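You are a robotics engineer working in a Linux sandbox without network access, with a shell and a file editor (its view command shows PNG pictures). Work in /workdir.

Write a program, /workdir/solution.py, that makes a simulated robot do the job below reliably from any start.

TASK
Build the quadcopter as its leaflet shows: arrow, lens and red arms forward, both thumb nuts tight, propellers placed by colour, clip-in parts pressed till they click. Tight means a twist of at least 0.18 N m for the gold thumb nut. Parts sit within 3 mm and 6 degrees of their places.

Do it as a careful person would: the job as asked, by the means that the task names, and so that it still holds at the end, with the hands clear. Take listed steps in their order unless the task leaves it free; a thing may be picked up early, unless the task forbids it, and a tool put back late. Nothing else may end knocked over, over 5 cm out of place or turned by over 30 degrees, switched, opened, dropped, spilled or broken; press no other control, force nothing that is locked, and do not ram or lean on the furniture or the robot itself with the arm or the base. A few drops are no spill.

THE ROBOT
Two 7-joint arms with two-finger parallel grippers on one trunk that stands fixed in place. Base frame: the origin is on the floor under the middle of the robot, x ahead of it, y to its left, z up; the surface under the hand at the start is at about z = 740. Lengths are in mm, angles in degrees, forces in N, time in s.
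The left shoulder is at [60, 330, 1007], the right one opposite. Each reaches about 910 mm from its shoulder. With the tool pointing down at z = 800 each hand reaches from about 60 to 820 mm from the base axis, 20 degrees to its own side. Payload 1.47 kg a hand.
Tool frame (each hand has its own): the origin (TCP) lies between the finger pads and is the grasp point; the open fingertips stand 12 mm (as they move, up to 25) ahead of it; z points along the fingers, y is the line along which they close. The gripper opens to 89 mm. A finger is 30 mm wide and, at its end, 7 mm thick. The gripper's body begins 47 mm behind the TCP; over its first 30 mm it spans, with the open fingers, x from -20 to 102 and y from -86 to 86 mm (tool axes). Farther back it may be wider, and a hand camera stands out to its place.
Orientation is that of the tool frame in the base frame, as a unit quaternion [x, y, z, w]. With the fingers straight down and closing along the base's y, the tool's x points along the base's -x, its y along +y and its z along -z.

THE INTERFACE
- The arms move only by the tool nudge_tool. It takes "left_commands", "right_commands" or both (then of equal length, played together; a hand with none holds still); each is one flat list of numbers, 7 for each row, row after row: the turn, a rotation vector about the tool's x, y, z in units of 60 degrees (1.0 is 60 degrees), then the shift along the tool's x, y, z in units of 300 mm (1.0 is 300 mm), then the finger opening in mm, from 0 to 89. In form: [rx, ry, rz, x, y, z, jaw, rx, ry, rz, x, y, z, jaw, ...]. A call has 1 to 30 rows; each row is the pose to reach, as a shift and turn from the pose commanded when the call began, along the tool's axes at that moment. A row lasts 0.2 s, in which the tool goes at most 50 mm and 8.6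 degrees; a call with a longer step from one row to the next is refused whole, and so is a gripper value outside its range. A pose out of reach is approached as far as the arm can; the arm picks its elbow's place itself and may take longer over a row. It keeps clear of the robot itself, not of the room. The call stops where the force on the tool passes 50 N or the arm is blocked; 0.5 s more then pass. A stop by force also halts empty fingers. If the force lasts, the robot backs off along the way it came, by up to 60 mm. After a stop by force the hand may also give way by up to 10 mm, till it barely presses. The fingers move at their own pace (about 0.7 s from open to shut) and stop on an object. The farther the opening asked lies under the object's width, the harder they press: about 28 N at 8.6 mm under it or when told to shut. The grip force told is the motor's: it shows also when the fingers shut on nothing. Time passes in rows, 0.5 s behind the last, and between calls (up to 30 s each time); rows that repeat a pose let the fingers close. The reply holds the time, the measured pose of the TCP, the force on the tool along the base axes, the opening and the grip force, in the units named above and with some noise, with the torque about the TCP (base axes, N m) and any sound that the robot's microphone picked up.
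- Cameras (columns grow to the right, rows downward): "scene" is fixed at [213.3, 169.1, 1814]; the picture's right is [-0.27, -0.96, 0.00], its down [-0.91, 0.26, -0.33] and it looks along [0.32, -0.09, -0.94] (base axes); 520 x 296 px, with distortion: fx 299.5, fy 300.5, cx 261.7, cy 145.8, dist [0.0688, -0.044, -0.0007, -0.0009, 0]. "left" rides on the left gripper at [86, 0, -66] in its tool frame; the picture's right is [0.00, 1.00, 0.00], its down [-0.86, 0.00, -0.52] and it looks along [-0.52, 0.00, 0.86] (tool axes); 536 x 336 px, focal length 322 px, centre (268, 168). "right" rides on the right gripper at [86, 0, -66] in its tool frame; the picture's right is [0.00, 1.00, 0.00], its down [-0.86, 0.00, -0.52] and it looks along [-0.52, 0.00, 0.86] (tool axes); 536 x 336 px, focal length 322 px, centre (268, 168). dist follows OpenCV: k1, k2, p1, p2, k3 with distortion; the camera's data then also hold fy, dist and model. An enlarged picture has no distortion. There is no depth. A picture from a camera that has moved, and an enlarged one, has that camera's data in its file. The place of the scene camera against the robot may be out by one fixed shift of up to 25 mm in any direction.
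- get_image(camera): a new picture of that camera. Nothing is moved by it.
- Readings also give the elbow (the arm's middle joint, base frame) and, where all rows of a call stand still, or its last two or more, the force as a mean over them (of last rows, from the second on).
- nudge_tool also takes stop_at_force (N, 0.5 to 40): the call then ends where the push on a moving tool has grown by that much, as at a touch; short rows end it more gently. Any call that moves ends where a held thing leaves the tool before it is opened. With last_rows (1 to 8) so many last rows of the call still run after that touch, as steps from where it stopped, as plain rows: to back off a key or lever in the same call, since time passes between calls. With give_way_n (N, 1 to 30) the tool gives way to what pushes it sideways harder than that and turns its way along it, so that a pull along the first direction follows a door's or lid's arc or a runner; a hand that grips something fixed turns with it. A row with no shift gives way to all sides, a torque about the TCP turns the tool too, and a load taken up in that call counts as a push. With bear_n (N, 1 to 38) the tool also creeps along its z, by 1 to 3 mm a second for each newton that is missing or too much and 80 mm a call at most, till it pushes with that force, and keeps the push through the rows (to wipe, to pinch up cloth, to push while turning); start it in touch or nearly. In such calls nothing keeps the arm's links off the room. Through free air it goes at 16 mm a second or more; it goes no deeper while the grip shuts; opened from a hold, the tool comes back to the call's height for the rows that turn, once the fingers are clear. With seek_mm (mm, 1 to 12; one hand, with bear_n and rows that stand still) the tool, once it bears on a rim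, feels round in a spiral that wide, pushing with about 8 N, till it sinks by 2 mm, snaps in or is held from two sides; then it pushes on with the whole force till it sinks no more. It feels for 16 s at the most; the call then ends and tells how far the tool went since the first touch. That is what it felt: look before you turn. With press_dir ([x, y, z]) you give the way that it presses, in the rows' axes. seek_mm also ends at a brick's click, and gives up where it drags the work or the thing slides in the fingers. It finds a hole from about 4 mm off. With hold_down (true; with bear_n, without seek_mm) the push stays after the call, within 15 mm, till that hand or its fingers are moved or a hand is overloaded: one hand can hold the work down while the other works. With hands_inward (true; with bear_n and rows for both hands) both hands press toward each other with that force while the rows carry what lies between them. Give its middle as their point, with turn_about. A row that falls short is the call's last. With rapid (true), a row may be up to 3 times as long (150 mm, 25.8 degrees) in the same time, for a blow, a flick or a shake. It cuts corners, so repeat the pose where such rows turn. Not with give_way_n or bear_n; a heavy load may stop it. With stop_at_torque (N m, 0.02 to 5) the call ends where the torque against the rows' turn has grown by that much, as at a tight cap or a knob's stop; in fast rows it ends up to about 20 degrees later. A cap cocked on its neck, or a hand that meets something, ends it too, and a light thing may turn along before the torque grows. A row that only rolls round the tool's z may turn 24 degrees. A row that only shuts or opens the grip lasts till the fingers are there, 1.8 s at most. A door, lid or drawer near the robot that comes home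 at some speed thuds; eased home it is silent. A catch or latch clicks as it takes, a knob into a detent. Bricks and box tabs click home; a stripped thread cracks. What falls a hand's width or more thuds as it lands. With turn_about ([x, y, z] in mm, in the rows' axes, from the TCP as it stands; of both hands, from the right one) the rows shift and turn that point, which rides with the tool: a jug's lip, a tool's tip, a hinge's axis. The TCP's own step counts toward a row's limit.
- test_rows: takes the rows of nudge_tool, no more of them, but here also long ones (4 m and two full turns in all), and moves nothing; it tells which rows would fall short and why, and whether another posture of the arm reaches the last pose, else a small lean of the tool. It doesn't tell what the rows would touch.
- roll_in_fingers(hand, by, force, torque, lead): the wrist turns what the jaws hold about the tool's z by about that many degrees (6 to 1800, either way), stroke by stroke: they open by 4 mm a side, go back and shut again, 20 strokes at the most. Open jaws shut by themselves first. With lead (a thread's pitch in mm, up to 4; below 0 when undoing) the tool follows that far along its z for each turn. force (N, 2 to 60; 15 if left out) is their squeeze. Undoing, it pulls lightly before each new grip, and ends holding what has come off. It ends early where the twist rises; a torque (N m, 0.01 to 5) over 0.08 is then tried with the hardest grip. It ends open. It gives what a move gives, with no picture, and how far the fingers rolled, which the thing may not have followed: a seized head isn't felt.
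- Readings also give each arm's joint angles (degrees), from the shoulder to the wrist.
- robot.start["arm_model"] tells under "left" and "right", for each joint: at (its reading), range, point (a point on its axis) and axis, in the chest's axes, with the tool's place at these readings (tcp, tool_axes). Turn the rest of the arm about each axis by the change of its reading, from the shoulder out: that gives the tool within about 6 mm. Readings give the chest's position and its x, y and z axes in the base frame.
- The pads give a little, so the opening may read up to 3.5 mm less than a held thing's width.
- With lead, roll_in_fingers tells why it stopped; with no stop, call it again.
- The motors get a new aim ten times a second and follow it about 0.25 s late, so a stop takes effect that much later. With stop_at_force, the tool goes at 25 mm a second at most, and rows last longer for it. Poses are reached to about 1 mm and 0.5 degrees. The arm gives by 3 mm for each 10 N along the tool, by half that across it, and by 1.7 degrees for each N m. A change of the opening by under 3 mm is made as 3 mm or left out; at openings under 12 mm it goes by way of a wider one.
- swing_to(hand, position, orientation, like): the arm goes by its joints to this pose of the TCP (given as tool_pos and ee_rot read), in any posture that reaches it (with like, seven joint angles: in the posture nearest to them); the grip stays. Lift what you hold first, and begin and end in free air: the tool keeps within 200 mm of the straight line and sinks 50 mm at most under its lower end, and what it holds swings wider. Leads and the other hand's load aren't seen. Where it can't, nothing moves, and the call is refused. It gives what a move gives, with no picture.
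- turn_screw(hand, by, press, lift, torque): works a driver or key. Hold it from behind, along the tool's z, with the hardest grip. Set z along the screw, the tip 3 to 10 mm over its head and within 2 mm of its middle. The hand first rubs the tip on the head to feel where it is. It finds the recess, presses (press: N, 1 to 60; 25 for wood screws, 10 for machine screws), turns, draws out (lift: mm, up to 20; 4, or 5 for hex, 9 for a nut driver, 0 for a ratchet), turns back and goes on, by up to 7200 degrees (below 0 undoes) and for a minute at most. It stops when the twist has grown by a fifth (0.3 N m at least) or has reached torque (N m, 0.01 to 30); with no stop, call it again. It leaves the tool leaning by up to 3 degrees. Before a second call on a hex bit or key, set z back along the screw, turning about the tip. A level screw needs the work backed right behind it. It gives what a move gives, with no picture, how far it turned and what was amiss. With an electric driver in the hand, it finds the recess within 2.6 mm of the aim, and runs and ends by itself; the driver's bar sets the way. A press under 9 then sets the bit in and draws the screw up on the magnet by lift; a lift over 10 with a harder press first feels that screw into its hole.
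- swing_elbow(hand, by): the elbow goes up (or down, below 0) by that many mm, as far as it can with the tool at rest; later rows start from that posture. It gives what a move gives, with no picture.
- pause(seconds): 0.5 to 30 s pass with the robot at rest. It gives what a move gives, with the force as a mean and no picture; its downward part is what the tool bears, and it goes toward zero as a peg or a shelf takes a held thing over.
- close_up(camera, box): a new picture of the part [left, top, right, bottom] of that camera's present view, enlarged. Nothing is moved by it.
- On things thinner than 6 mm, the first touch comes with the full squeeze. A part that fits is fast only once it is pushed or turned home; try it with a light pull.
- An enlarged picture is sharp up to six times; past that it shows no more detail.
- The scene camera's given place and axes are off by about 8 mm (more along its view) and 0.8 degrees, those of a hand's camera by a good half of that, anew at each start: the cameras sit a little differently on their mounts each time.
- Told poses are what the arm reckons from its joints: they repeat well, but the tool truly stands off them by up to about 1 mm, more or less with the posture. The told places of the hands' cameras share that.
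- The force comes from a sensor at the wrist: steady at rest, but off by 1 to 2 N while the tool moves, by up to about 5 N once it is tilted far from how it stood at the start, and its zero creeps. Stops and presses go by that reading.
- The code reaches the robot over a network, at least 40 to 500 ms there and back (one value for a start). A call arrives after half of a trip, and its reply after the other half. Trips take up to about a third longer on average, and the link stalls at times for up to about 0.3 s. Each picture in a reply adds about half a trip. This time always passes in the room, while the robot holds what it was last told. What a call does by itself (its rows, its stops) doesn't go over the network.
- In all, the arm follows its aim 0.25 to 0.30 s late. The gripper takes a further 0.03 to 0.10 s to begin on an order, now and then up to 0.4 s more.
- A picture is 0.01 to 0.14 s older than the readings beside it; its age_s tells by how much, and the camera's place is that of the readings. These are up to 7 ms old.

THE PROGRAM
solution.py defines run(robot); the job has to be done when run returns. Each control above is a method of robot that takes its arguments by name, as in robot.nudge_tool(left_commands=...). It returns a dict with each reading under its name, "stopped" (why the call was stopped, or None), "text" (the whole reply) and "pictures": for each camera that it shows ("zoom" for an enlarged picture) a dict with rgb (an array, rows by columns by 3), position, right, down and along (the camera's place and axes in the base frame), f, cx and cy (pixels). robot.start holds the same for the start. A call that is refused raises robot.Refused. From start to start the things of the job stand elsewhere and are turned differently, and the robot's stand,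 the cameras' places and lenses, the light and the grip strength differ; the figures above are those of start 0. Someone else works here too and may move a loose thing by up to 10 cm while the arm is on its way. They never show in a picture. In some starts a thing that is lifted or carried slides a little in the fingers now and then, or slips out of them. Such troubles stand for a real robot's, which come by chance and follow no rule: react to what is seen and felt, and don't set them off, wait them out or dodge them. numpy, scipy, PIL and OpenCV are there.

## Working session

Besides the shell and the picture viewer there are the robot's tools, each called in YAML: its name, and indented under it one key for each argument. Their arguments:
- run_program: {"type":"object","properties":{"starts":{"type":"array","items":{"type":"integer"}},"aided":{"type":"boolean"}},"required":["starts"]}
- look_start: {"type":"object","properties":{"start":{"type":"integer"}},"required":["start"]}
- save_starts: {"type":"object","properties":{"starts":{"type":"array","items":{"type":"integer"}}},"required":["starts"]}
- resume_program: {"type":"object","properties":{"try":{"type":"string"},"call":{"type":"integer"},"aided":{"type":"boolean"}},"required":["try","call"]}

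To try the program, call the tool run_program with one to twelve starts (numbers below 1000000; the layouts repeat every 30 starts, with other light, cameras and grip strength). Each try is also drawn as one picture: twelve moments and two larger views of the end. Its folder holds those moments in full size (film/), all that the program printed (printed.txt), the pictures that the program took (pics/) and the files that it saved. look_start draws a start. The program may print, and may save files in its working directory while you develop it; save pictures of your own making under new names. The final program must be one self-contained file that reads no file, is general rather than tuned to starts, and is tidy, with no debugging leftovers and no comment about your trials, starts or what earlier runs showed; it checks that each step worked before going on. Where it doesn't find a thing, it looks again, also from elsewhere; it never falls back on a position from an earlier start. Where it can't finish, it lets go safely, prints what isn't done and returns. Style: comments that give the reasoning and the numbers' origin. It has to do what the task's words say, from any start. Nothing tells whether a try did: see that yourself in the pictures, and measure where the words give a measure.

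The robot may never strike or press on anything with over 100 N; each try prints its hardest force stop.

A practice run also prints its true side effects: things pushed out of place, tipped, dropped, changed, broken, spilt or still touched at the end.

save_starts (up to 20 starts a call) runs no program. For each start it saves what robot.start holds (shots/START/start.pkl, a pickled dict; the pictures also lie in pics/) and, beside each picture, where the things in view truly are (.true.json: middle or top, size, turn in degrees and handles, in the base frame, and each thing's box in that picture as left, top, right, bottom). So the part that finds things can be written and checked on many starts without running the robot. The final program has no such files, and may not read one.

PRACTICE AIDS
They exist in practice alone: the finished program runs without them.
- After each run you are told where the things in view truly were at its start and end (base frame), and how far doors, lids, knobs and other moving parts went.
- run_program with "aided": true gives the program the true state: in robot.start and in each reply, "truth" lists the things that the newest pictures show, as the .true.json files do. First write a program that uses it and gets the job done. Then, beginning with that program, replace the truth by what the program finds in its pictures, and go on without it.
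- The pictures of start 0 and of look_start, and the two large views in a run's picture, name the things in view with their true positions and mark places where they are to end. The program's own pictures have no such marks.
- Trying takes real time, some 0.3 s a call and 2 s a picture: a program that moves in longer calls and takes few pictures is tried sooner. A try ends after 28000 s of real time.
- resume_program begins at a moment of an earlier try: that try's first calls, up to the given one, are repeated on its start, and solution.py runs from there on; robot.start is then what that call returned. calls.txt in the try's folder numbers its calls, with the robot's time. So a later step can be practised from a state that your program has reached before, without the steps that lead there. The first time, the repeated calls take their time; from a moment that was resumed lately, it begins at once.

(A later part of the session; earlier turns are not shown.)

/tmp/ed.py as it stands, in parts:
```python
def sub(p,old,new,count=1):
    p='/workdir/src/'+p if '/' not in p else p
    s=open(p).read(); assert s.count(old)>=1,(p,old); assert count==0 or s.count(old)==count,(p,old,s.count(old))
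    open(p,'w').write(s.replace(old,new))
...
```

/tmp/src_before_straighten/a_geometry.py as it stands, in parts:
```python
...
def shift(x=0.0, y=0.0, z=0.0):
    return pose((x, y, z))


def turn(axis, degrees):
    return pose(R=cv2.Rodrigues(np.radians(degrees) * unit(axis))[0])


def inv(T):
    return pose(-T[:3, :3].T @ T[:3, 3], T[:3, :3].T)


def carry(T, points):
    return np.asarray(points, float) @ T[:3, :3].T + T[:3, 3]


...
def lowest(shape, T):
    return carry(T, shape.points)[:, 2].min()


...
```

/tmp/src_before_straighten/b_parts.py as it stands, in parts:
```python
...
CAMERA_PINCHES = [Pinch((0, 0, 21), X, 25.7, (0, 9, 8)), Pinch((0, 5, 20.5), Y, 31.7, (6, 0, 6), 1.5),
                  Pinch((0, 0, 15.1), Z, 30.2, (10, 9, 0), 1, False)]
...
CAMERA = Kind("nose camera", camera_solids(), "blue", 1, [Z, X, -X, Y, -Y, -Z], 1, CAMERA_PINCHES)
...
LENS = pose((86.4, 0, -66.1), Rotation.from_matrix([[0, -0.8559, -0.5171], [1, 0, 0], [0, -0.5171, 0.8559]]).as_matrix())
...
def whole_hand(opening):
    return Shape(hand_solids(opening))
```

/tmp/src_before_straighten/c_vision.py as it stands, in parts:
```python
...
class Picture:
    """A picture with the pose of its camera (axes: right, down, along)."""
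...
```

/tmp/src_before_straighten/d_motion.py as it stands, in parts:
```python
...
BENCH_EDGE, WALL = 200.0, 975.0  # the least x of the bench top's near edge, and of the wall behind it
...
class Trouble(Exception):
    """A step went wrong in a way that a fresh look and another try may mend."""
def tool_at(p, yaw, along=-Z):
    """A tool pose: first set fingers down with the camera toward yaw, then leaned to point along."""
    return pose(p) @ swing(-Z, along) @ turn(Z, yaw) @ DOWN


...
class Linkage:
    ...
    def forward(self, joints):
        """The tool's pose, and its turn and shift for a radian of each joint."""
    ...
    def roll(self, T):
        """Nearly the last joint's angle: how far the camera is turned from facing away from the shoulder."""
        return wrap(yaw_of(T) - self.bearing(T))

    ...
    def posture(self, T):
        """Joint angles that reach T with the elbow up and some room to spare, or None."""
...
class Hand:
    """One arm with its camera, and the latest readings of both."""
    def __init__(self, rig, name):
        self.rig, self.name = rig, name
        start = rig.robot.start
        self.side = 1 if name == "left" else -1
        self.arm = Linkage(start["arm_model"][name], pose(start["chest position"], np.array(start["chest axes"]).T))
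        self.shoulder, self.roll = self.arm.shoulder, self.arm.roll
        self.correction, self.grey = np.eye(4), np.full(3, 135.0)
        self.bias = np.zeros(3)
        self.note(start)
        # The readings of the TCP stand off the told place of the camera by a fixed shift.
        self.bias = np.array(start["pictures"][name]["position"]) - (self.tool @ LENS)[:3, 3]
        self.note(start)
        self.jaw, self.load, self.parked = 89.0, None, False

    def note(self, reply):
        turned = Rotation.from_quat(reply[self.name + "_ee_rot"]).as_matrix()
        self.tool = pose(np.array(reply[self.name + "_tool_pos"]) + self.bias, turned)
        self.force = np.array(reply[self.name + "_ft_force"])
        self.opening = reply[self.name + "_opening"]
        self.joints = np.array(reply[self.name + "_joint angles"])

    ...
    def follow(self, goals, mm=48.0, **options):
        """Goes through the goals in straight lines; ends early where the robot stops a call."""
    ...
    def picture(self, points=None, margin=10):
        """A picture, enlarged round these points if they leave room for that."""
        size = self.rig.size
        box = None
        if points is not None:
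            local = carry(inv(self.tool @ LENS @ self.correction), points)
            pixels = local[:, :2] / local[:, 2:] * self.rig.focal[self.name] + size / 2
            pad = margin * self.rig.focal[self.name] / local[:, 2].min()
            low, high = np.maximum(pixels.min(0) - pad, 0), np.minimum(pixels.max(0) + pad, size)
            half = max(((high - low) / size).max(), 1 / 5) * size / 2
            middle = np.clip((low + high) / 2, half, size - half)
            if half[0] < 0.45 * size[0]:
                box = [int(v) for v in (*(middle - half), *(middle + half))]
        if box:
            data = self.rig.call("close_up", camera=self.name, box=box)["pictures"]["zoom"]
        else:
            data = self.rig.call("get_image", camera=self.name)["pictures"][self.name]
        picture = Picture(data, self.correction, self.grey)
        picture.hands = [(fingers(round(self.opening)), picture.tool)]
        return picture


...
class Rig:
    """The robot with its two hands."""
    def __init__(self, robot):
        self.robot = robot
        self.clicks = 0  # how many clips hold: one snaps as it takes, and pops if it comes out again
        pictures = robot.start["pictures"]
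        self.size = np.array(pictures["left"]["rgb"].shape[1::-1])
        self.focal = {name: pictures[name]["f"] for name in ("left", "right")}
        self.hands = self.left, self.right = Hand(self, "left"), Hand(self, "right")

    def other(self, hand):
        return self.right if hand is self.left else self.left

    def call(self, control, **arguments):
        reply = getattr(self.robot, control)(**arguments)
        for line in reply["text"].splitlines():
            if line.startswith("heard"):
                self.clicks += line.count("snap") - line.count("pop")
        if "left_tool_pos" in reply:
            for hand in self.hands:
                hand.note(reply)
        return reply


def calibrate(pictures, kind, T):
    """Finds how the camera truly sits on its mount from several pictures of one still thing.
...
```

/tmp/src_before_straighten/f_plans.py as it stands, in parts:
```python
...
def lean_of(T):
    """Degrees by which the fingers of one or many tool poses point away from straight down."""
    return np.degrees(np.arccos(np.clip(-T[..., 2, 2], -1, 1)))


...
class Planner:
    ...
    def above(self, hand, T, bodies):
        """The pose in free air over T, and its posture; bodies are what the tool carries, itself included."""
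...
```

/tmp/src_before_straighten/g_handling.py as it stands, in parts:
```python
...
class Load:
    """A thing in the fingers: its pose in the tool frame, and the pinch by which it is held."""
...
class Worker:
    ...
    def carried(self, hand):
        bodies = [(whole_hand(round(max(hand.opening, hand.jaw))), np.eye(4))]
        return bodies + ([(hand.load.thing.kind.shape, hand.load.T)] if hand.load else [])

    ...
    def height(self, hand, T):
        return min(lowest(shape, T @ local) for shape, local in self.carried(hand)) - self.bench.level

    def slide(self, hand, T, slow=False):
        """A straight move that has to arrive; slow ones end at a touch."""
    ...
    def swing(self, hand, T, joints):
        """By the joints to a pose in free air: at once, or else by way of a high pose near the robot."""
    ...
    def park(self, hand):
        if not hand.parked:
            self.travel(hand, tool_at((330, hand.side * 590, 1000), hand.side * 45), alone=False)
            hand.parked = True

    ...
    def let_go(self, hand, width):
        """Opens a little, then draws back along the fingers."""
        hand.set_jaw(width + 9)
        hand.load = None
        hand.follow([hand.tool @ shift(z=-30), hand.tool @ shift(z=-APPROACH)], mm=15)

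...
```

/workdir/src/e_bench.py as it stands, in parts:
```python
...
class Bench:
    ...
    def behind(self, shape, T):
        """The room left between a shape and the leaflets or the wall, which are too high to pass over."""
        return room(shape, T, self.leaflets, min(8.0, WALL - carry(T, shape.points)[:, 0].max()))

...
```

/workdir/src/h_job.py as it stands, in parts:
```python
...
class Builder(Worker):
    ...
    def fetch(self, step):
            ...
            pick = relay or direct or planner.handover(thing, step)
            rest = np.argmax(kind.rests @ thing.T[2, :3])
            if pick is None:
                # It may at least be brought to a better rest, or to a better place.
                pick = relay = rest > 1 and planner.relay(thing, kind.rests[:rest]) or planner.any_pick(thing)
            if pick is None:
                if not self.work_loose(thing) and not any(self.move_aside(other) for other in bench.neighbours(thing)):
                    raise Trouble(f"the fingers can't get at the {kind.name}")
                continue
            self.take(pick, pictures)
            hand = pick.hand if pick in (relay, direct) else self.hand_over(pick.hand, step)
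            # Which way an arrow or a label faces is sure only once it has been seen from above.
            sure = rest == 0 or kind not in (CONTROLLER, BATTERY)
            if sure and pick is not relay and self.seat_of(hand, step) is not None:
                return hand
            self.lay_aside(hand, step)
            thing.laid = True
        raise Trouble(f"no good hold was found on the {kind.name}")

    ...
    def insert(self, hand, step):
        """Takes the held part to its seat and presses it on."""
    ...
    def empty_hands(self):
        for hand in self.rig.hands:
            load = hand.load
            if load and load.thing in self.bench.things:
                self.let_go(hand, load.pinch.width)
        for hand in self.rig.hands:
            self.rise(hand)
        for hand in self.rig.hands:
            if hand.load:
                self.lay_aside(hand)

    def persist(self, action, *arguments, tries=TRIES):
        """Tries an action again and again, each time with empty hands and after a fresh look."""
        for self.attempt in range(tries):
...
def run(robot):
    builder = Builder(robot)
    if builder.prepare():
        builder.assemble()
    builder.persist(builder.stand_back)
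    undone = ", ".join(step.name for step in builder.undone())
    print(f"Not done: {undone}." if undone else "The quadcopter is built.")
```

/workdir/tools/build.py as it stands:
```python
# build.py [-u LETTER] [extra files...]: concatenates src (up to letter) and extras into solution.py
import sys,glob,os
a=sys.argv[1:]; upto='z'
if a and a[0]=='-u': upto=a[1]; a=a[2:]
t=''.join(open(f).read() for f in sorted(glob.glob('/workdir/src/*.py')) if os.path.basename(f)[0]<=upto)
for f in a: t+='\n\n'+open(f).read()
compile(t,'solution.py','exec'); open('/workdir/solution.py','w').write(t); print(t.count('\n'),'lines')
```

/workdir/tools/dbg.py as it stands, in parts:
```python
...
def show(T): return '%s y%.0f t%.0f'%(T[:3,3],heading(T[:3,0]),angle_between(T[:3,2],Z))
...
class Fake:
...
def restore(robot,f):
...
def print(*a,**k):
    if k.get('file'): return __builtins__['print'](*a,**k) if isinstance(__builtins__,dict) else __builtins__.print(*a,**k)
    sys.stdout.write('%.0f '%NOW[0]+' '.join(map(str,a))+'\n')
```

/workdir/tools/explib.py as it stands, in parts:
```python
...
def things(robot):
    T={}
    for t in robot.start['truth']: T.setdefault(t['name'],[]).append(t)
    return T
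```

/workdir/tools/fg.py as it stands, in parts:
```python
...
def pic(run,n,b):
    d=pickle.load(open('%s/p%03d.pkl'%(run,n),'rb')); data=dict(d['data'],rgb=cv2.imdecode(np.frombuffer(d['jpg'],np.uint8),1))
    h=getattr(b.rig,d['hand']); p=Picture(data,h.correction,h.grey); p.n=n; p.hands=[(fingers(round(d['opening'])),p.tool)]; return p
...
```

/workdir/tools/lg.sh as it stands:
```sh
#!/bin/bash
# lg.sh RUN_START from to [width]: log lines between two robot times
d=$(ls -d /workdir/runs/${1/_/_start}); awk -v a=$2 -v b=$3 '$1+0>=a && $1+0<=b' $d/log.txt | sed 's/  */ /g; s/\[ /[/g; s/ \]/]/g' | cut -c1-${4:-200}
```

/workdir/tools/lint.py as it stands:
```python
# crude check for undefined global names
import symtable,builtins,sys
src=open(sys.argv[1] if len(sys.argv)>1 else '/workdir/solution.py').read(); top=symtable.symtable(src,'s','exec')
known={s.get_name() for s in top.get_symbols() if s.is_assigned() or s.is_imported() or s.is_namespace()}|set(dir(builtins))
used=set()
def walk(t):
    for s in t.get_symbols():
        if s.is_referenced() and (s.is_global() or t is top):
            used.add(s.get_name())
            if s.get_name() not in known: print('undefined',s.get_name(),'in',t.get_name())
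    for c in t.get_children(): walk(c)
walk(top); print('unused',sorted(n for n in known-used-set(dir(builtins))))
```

```bash
cd /workdir; cat > /tmp/sw.py <<'E'
import sys; sys.path.insert(0,'/workdir/tools')
from fg import *
run='/workdir/runs/037_start265'
snaps=sorted(glob.glob(run+'/s10_*')); print(snaps)
b=restore(None,snaps[0]); h=b.rig.right
p=pic(run,117,b); T=p.tool; print(show(T),'roll',h.roll(T),'lean',lean_of(T),'posture',h.arm.posture(T),'edge',b.bench.edge, 'leaf',len(b.bench.leaflets))
for op in (0,32,44): print('behind',b.bench.behind(whole_hand(op),T),'height',lowest(whole_hand(op),T)-b.bench.level)
for s,_ in b.bench.leaflets: print(s.low,s.high)
print(open(run+'/calls.txt').read().split('\n')[456:470])
E
python3 /tmp/sw.py; grep -n "def behind" -A12 src/e_bench.py; grep -n "def above" -A22 src/f_plans.py; grep -n "def lay_aside" -A28 src/g_handling.py; grep -n "def reaches" -A14 src/f_plans.py; grep -n "^CLEAR\|^APPROACH" src/*.py
```

```text
['/workdir/runs/037_start265/s10_453.pkl']
[ 866.3 -342.5  893.9] y30 t150 roll 36.149828885972596 lean 30.01536466645163 posture [ -5.9  61.3   3.4  45.1  17.4  49.4 -43.6] edge 200.0 leaf 4
behind 8.0 height 125.51059518248098
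behind 8.0 height 125.46027080924353
behind 8.0 height 126.44583306641994
[799.4 441.  739.5] [1049.4  733.5 1019.5]
[799.   29.1 739.5] [1049.   133.2 1019.5]
[ 799.5 -283.6  739.5] [1049.5  141.2 1019.5]
[ 798.6 -276.3  739.5] [1048.6  -29.2 1019.5]
['457 1012.0 s swing_to', '458 1012.1 s close_up', '459 1014.5 s swing_to', '460 1017.0 s swing_to', '461 1019.0 s swing_to', '462 1020.1 s nudge_tool', '463 1020.2 s close_up', '464 1023.2 s nudge_tool', '465 1024.4 s nudge_tool', '466 1026.0 s nudge_tool', '467 1027.3 s nudge_tool', '468 1027.5 s close_up', '']
87:    def behind(self, shape, T):
88-        """The room left between a shape and the leaflets or the wall, which are too high to pass over."""
89-        return room(shape, T, self.leaflets, min(8.0, WALL - carry(T, shape.points)[:, 0].max()))
90-
91-    def room(self, shape, T, *but, enough=8.0):
92-        return room(shape, T, self.bodies(*but), min(enough, lowest(shape, T) - self.level))
93-
94-    def holds(self, point):
95-        return self.edge < point[0] < WALL and abs(point[1]) < 680
96-
97-    def floor(self, spot):
98-        """The height of the bench or board at that spot."""
99-        under = [thing.kind.shape.clearance(carry(inv(thing.T), [(spot[0], spot[1], self.level + 4)]))[0]
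98:    def above(self, hand, T, bodies):
99-        """The pose in free air over T, and its posture; bodies are what the tool carries, itself included."""
100-        rise = max(0, self.bench.level + CLEAR - min(lowest(shape, T @ local) for shape, local in bodies))
101-        inward = unit((hand.shoulder - T[:3, 3]) * (1, 1, 0))
102-        for slant in (0, 0.5, 1, -0.5) if rise else (0,):
103-            high = pose(rise * (Z + slant * inward)) @ T
104-            joints = hand.arm.posture(high)
105-            if joints is not None and all(self.bench.behind(shape, high @ local) > 5 for shape, local in bodies):
106-                return high, joints
107-        return None
108-
109-    def reaches(self, hand, T, shape):
110-        """Whether the hand can go to T, back from it along its fingers, and up from either."""
111-        back = T @ shift(z=-APPROACH)
112-        # On its way up the wrist passes the shoulder's height, and the elbow folds no closer than that.
113-        return all(hand.arm.span(P) > 255 and hand.arm.posture(P) is not None and self.above(hand, P, [(shape, np.eye(4))])
114-                   for P in (T, back))
115-
116-    def picks(self, thing, hands, extra=0.0, skew=0, aside=0, budget=600):
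117-        """The grasps that can be made on a thing, cheapest first. extra is a further cost for each grasp."""
118-        thing.T = levelled(thing.kind, thing.T)
119-        grasps, local, cost = grasps_of(thing.kind, aside)
120-        squared = turned_about(thing.T, thing.middle, turn(Z, skew))
341:    def lay_aside(self, hand, step=None):
342-        load, tool = hand.load, inv(hand.load.T)
343-        # Best is the usual rest, if need be tipped by up to 6 degrees to keep the hand off the bench.
344-        # If no rest will do, the part is set down as it hangs from the fingers.
345-        known, hanging = load.thing.kind.rests, -tool[:3, 2]
346-        for rests, fall in ((known[:1], 0.4), (unit(known[:1] + 0.1 * hanging), 3), (known, 0.4), (known, 6), ([hanging], 20)):
347-            T = self.planner.rest_for(hand, load.thing, tool, load.pinch.width, rests, step, fall)
348-            if T is not None:
349-                return self.put_down(hand, T)
350-        raise Trouble(f"there is no place to put the {load.thing.kind.name} down")
351-
352-    def hand_over(self, giver, step):
353-        """The other hand takes the part from another side; returns that hand."""
354-        load, taker = giver.load, self.rig.other(giver)
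355-        thing, shape = load.thing, load.thing.kind.shape
356-        # The part never sits just as planned; if need be, less room between the hands will do.
357-        situation = giver, thing, inv(load.T), load.pinch.width, step
358-        meeting = self.planner.meeting(*situation) or self.planner.meeting(*situation, gap=0.5)
359-        if meeting is None:
360-            raise Trouble(f"the {thing.kind.name} can't be handed over")
361-        _, grasp, T = meeting
362-        self.travel(giver, T @ inv(load.T))
363-        self.check_load(giver)
364-        thing.T = giver.tool @ load.T
365-        taker.jaw = grasp.opening(6)
366-        self.travel(taker, thing.T @ grasp.T @ shift(z=-APPROACH - 60), alone=False)
367-        self.slide(taker, thing.T @ grasp.T @ shift(z=-30))
368-        picture = taker.picture(carry(thing.T, shape.points))
369-        picture.hands.append((fingers(round(giver.opening)), giver.tool))
109:    def reaches(self, hand, T, shape):
110-        """Whether the hand can go to T, back from it along its fingers, and up from either."""
111-        back = T @ shift(z=-APPROACH)
112-        # On its way up the wrist passes the shoulder's height, and the elbow folds no closer than that.
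113-        return all(hand.arm.span(P) > 255 and hand.arm.posture(P) is not None and self.above(hand, P, [(shape, np.eye(4))])
114-                   for P in (T, back))
115-
116-    def picks(self, thing, hands, extra=0.0, skew=0, aside=0, budget=600):
117-        """The grasps that can be made on a thing, cheapest first. extra is a further cost for each grasp."""
118-        thing.T = levelled(thing.kind, thing.T)
119-        grasps, local, cost = grasps_of(thing.kind, aside)
120-        squared = turned_about(thing.T, thing.middle, turn(Z, skew))
121-        tools, lean = squared @ local, lean_of(squared @ local)
122-        corner = lowest_tip(grasps, tools)
123-        lowest_allowed = max(self.bench.floor(thing.middle) - 7, self.bench.level + 1.5)
src/f_plans.py:6:CLEAR = 115.0  # nothing on the bench stands higher than this, the built mast (97 mm) included
src/f_plans.py:17:APPROACH = 55.0  # length of the straight, slow way in to a grasp
```

```bash
cd /workdir; cat >> /tmp/sw.py <<'E'
h.tool=T; h.joints=h.arm.posture(T); h.opening=31.7; h.jaw=0
cam=[t for t in b.bench.things if t.kind is CAMERA][0]; b.bench.things.remove(cam)
fits=[]; F=open(run+'/fits.pkl','rb')
try:
    while 1: fits.append(pickle.load(F))
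except EOFError: pass
h.load=Load(cam,inv(T)@fits[-1]['out'],CAMERA_PINCHES[1],31.7)
goal=shift(z=60)@shift(394.3,-237.5,739.5)@turn(Z,120)@inv(h.load.T)
high,joints=b.planner.above(h,goal,b.carried(h)); print(show(high),h.roll(high),joints)
def clear(start,end):
    out=[]
    for s in np.linspace(0,1,13):
        P=h.arm.forward(start+(end-start)*s)[0]; out.append('%.0f/%.0f'%(b.height(h,P),min(b.bench.behind(sh,P@l) for sh,l in b.carried(h))))
    print(*out)
clear(h.joints,joints)
for share in (.5,0,1):
    bearing = h.arm.bearing(h.tool) * (1 - share) + h.arm.bearing(high) * share
    roll = np.clip(h.roll(h.tool) * (1 - share) + h.roll(high) * share, -150, 150)
    P=tool_at(h.shoulder + carry(turn(Z, bearing), (460, 0, 10)), bearing + roll); j=h.arm.posture(P); print(share,j); clear(h.joints,j); clear(j,joints)
E
python3 /tmp/sw.py | tail -11; grep -c REFUSED runs/037_start265/log.txt
```

```text
[ 384.7 -230.1  893.8] y-60 t150 -98.47441950748936 [ 33.3 -17.5   0.6 150.6 -37.4  55.6 117.7]
115/8 119/-18 124/-18 129/8 133/8 137/8 139/8 139/8 138/8 135/8 131/8 124/8 115/8
0.5 [ 16.4  -3.5  -0.  112.6   0.   70.9  31.2]
115/8 131/-10 147/-9 162/6 176/8 189/8 200/8 209/8 218/8 224/8 228/8 231/8 231/8
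231/8 219/8 207/8 195/8 185/8 174/8 165/8 156/8 147/8 139/8 131/8 123/8 115/8
0 [ -6.   -3.5  -0.  112.6   0.   70.9 -36.1]
115/8 131/8 147/6 162/8 176/8 189/8 200/8 210/8 218/8 224/8 229/8 231/8 231/8
231/8 219/8 206/8 195/8 184/8 173/8 163/8 154/8 145/8 137/8 130/8 122/8 115/8
1 [ 38.7  -3.4  -0.  112.6   0.   70.9  98.5]
115/8 131/-20 147/-12 161/2 175/8 188/8 199/8 209/8 217/8 224/8 228/8 231/8 231/8
231/8 219/8 208/8 197/8 187/8 177/8 167/8 158/8 149/8 141/8 132/8 124/8 115/8
0
```

```bash
cd /workdir; python3 - <<'E'
import sys; sys.path.insert(0,'tools')
from ed import sub
f='src/d_motion.py'
sub(f,'''        self.bias = np.zeros(3)
        self.note(start)
        # The readings of the TCP stand off the told place of the camera by a fixed shift.
        self.bias = np.array(start["pictures"][name]["position"]) - (self.tool @ LENS)[:3, 3]
        self.note(start)
''','''        self.bias, self.proud = np.zeros(3), 0.0  # see Rig.tie_cameras
        self.note(start)
''')
sub(f,'''        picture = Picture(data, self.correction, self.grey)
''','''        data = dict(data, position=data["position"] - self.proud * np.array(data["along"]))
        picture = Picture(data, self.correction, self.grey)
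''')
sub(f,'''        self.hands = self.left, self.right = Hand(self, "left"), Hand(self, "right")
''','''        self.hands = self.left, self.right = Hand(self, "left"), Hand(self, "right")
        self.tie_cameras(robot.start)

    def tie_cameras(self, start):
        """The readings of the TCPs stand off the told places of the cameras by a small shift, alike for both hands.

        What one camera has more of it along its view, beyond the noise, is how far that one stands proud of LENS.
        """
        told = [start["pictures"][hand.name] for hand in self.hands]
        offsets = [data["position"] - (hand.tool @ LENS)[:3, 3] for hand, data in zip(self.hands, told)]
        for hand, data, offset in zip(self.hands, told, offsets):
            along = np.array(data["along"])
            proud = max((offset - other) @ along for other in offsets)
            hand.proud = proud if proud > 1.2 else 0.0
            hand.bias = offset - hand.proud * along
            hand.note(start)
''')
f='src/g_handling.py'
sub(f,'''                    continue
        raise Trouble(f"the {hand.name} arm found no way")
''','''                    continue
        if hand.tool[0, 3] < WALL - 300:
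            raise Trouble(f"the {hand.name} arm found no way")
        # Near the leaflets and the wall every swing may bulge toward them, which a straight way back doesn't.
        self.slide(hand, shift(-100, 0, 20) @ hand.tool)
        self.swing(hand, T, joints)
''')
f='src/h_job.py'
sub(f,'''        for hand in self.rig.hands:
            self.park(hand)


def run''','''        for hand in self.rig.hands:
            self.park(hand)

    def set_down(self):
        """The last resort: what is still held is lowered straight down till it touches, and left there."""
        for hand in self.rig.hands:
            if hand.load:
                hand.follow([shift(z=-self.height(hand, hand.tool) - 5) @ hand.tool], mm=5, stop_at_force=3.5)
                self.let_go(hand, hand.opening)


def run''')
sub(f,'''    builder.persist(builder.stand_back)
''','''    if not builder.persist(builder.stand_back, tries=3):
        builder.persist(builder.set_down, tries=1)
''')
E
cat > /tmp/bs2.py <<'E'
import sys; sys.path.insert(0,'/workdir/tools')
from off import *
seen={}
for f in sorted(glob.glob('/workdir/runs/0*_start*/s_hub*.pkl'))+sorted(glob.glob('/workdir/shots/*/start.pkl')):
    s=pickle.load(open(f,'rb')); s=s.get('start',s)
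    key=f.split('/')[3].split('start')[-1]
    if key in seen: continue
    r=Rig(Fake(None,s)); seen[key]=1
    if r.left.proud or r.right.proud: print(key,r.left.proud,r.right.proud,r.left.bias,r.right.bias)
print(type(s['pictures']['left']['position']))
E
python3 /tmp/bs2.py; ls -l --time-style=+%H:%M runs/037_start*/log.txt runs/037_start*/p001.pkl runs/036_start*/log.txt runs/036_start*/p001.pkl | awk '{print $6,$7}'; uptime; ps aux --sort=-%cpu | head -4 | cut -c1-150
```

```text
254 0.0 6.939905582281064 [ 1.1 -0.7  0.8] [ 1.1 -0.7  0.8]
20 2.66947128295364 0.0 [-0.8  1.1  0.8] [-1.   1.   0.7]
25 0.0 8.834529499620444 [0.7 0.8 0.9] [1.1 0.3 1.2]
34 0.0 4.011402545614854 [ 0.5 -1.3  0.6] [ 0.2 -1.5  0.4]
<class 'numpy.ndarray'>
13:01 runs/036_start217/log.txt
12:19 runs/036_start217/p001.pkl
12:58 runs/036_start218/log.txt
12:19 runs/036_start218/p001.pkl
13:02 runs/036_start219/log.txt
12:20 runs/036_start219/p001.pkl
12:56 runs/036_start220/log.txt
12:20 runs/036_start220/p001.pkl
13:02 runs/036_start221/log.txt
12:20 runs/036_start221/p001.pkl
13:00 runs/036_start222/log.txt
12:19 runs/036_start222/p001.pkl
13:06 runs/036_start224/log.txt
12:20 runs/036_start224/p001.pkl
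13:03 runs/036_start235/log.txt
12:19 runs/036_start235/p001.pkl
14:04 runs/037_start223/log.txt
13:19 runs/037_start223/p001.pkl
14:07 runs/037_start225/log.txt
13:19 runs/037_start225/p001.pkl
13:43 runs/037_start254/log.txt
13:19 runs/037_start254/p001.pkl
13:51 runs/037_start265/log.txt
13:19 runs/037_start265/p001.pkl
 14:12:36 up 18:35,  0 users,  load average: 0.07, 0.07, 0.09
USER       PID %CPU %MEM    VSZ   RSS TTY      STAT START   TIME COMMAND
root     11367  0.4  0.0      0     0 ?        I    09:40   1:09 [kdamond.0]
root         1  0.3  0.3  67200 15136 ?        S<Ll Dec25   4:01 /process_api --firecracker-init --addr 0.0.0.0:2024 --max-ws-buffer-size 32768 --bloc
```

```bash
cd /workdir; bash tools/lg.sh 037_223 1128 1400 170 | grep -v "fit \(orange\|green\|quad\)\|stock\|grip(\|from_under\|recognise" | head -70
```

```text
1129 #456 nudge_tool heard: snap F [-2.5 5.1 19.5] open 43.5
1130 PUSH 19.0:1 18.0:1 17.9:1 16.5:0 0.4:1 0.3:4 0.1:6 -0.1:8 -0.1:11 -0.2:12 -0.3:14 -0.5:17 -1.4:18 -1.3:12 CLICK
1134 mount(nose camera) #459
1134 locate(nose camera@[793.6 -382.3 738.6] y-113 t1, right) #459
1146 fit nose camera [106, 107] 0.92/243 d[0.7 -0.8 1.4] r[-0.3 0.6 0.8] 
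1146 take(Pick(right w26 mid[0. 0. 21.] lean7 inpart8 roll-19 spare8 cost1.2), [2]) #464
1152 fit nose camera [108] 1.00/127 d[-0.1 0.3 0.2] r[0.3 0. 0.4] 
1152 fit nose camera [106, 107, 108] 0.93/367 d[0.1 -0.1 -0.3] r[-0. -0.1 -0.1] 
1160 #471 nudge_tool stopped in row 3 (right hand): the held thing left the tool; the commanded pose is now the measured one F [0.3 -0.6 0.3] open 0.0
1162 TROUBLE the nose camera slipped out of the fingers in take 
1162 empty_hands() #472
1162 look_again() #472
1187 mount(nose camera) #486
1187 locate(nose camera@[757.9 -352.1 752.5] y157 t87, right) #486
1195 fit nose camera [115, 116] 0.91/251 d[0.4 1.1 -0.4] r[1.3 -1.9 1.] 
1195 relay(nose camera@[757.5 -353.2 752.9] y154 t89) -> None 
1195 handover -> Pick(right w32 mid[0. 5. 20.5] lean54 inpart142 roll14 spare8 cost5.9) 2.4s
1195 take(Pick(right w32 mid[0. 5. 20.5] lean54 inpart142 roll14 spare8 cost5.9), [2]) #490
1206 fit nose camera [117] 0.99/139 d[0.5 -0.5 0.9] r[-0.1 0.4 0.9] 
1206 fit nose camera [115, 116, 117] 0.74/309 d[-0.1 0.4 -0.5] r[1. 1.2 -0.3] 
1214 fit nose camera [118] 0.99/75 d[0.3 -0.2 0.2] r[-0.8 -1.1 0.3] 
1214 hand_over(right, nose camera) #499
1214 meeting -> (3.05, , [600. 0. 999.4] y-54 t70) 
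1222 TROUBLE the nose camera has turned over between the fingers in hand_over 
1222 empty_hands() #502
1222 put_down(right, [378.1 -330.6 752.2] y-120 t90) #502
1233 look_again() #507
1260 fit nose camera [123, 122] 0.10/26 d[0.2 2. 0.2] r[-1.8 0.3 0.3] 
1260 mount(nose camera) #522
1260 locate(nose camera@[386.5 -327.5 752.1] y-137 t87, right) #522
1268 fit nose camera [125, 126] 0.95/263 d[0.6 -0.2 -0.5] r[0.3 -3.3 0.9] 
1268 relay(nose camera@[386.1 -327.9 752.7] y89 t90) -> Pick(right w32 mid[0. 5. 20.5] lean23 inpart68 roll36 spare8 cost5.6) skew12 2.9s
1268 take(Pick(right w32 mid[0. 5. 20.5] lean23 inpart68 roll36 spare8 cost5.6) skew12, [2]) #526
1275 fit nose camera [127] 0.94/129 d[0. -0.6 -0.5] r[0.7 -0.3 -0.2] 
1275 fit nose camera [125, 126, 127] 0.84/348 d[0.2 0.7 0.5] r[-0.6 0.1 0.2] 
1284 fit nose camera [128] 0.61/74 d[1.5 0.1 -1.1] r[0.5 -2.4 2.2] 
1284 put_down(right, [385. -320. 739.4] y-90 t0) #534
1297 locate(nose camera@[385. -320.3 744.5] y-90 t0, right) #540
1309 fit nose camera [129, 130] 0.90/246 d[0.2 3.4 -4.7] r[0.6 0.4 -0.5] 
1309 take(Pick(right w26 mid[0. 0. 21.] lean1 inpart0 roll-2 spare8 cost0.3), [2]) #546
1312 fit nose camera [131] 1.00/133 d[0.1 0. -0.3] r[-0.4 -0.3 0.2] 
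1312 fit nose camera [129, 130, 131] 0.95/387 d[-0. -0. 0.1] r[0.3 0.1 0.1] 
1320 fit nose camera [132] 1.00/101 d[-0.1 -0.5 0.2] r[-0.1 -0. 0.1] 
1320 insert(right, nose camera) #554
1323 #555 swing_to heard: thud | stopped (right hand): the held thing left the tool; the commanded pose is now the measured one F [-0.6 1.5 -0.3] open 0.0
1324 TROUBLE the nose camera slipped out of the fingers in insert 
1324 empty_hands() #556
1324 look_again() #556
1348 mount(nose camera) #570
1348 locate(nose camera@[423.9 -215.3 752.7] y134 t90, right) #570
1356 fit nose camera [139, 140] 0.72/174 d[0.5 2.7 0.2] r[0.1 0.5 -0.] 
1356 any_pick(nose camera@[423.5 -215.2 750.2] y-46 t90) -> Pick(right w26 mid[0. 0. 21.] lean1 inpart90 roll27 spare8 cost1.0) 
1356 take(Pick(right w26 mid[0. 0. 21.] lean1 inpart90 roll27 spare8 cost1.0), [2]) #574
1360 fit nose camera [141] 1.00/122 d[-0.2 0. -0.] r[0. 0.2 -0.3] 
1360 fit nose camera [139, 140, 141] 0.81/347 d[0.1 -0.2 0.1] r[-0.2 -0.1 0.1] 
1368 fit nose camera [142] 0.98/98 d[0. 0.8 0.5] r[0.8 -0.1 0.] 
1368 put_down(right, [405.1 -320. 750.2] y-90 t90) #582
1379 locate(nose camera@[406.2 -320. 750.8] y-90 t90, right) #587
1386 fit nose camera [143, 144] 0.95/278 d[0. -0.3 -0.8] r[0.4 0.1 0.5] 
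1386 relay(nose camera@[406.9 -320.1 750.5] y-90 t90) -> Pick(left w26 mid[0. 0. 21.] lean23 inpart67 roll-109 spare8 cost2.9) 
1386 take(Pick(left w26 mid[0. 0. 21.] lean23 inpart67 roll-109 spare8 cost2.9), [2]) #592
1396 fit nose camera [145] 1.00/135 d[0.2 1. -0.3] r[0. -0.3 -0.4] 
1396 fit nose camera [143, 144, 145] 0.83/352 d[-0. -0.5 -0.] r[-1. -0.2 -0.5] 
```

```bash
cd /workdir; python3 tools/build.py && python3 tools/lint.py; awk 'length>130' solution.py | wc -l; python3 tools/build.py tools/dbg.py; cd /tmp/chk; python3 -c "exec(open('/workdir/solution.py').read()); print('ok')"; cd /workdir; cat >> /tmp/sw.py <<'E'
class R:
    class Refused(Exception): pass
    def __init__(s): s.start=b.rig.robot.start
calls=[]
def slide(hand,T,slow=False): print('slide',show(T)); hand.tool=T; hand.joints=hand.arm.posture(T)
b.slide=slide; h.swing_to=lambda P,j:(print('swing',show(P)),dict(stopped=None))[1]
h.joints=h.joints+np.array([0,0,-8,0,-6,0,0]); b.swing(h,high,joints)
E
python3 /tmp/sw.py | tail -3; df -h /workdir | tail -1
```

```text
2649 lines
unused ['run']
0
2795 lines
0 ok
115/8 131/-20 147/-12 161/2 175/8 188/8 199/8 209/8 217/8 224/8 228/8 231/8 231/8
231/8 219/8 208/8 197/8 187/8 177/8 167/8 158/8 149/8 141/8 132/8 124/8 115/8
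swing [ 384.7 -230.1  893.8] y-60 t150
/dev/vda        252G  9.2G   72G  12% /
```

```bash
cd /workdir; cat >> /tmp/sw.py <<'E'
sc=b.swings_clear; b.swings_clear=lambda hand,a,c: hand.tool[0,3]<800 and sc(hand,a,c)
b.swing(h,high,joints)
E
python3 /tmp/sw.py | tail -2
```

```text
slide [ 766.3 -342.5  913.9] y30 t150
swing [ 384.7 -230.1  893.8] y-60 t150
```

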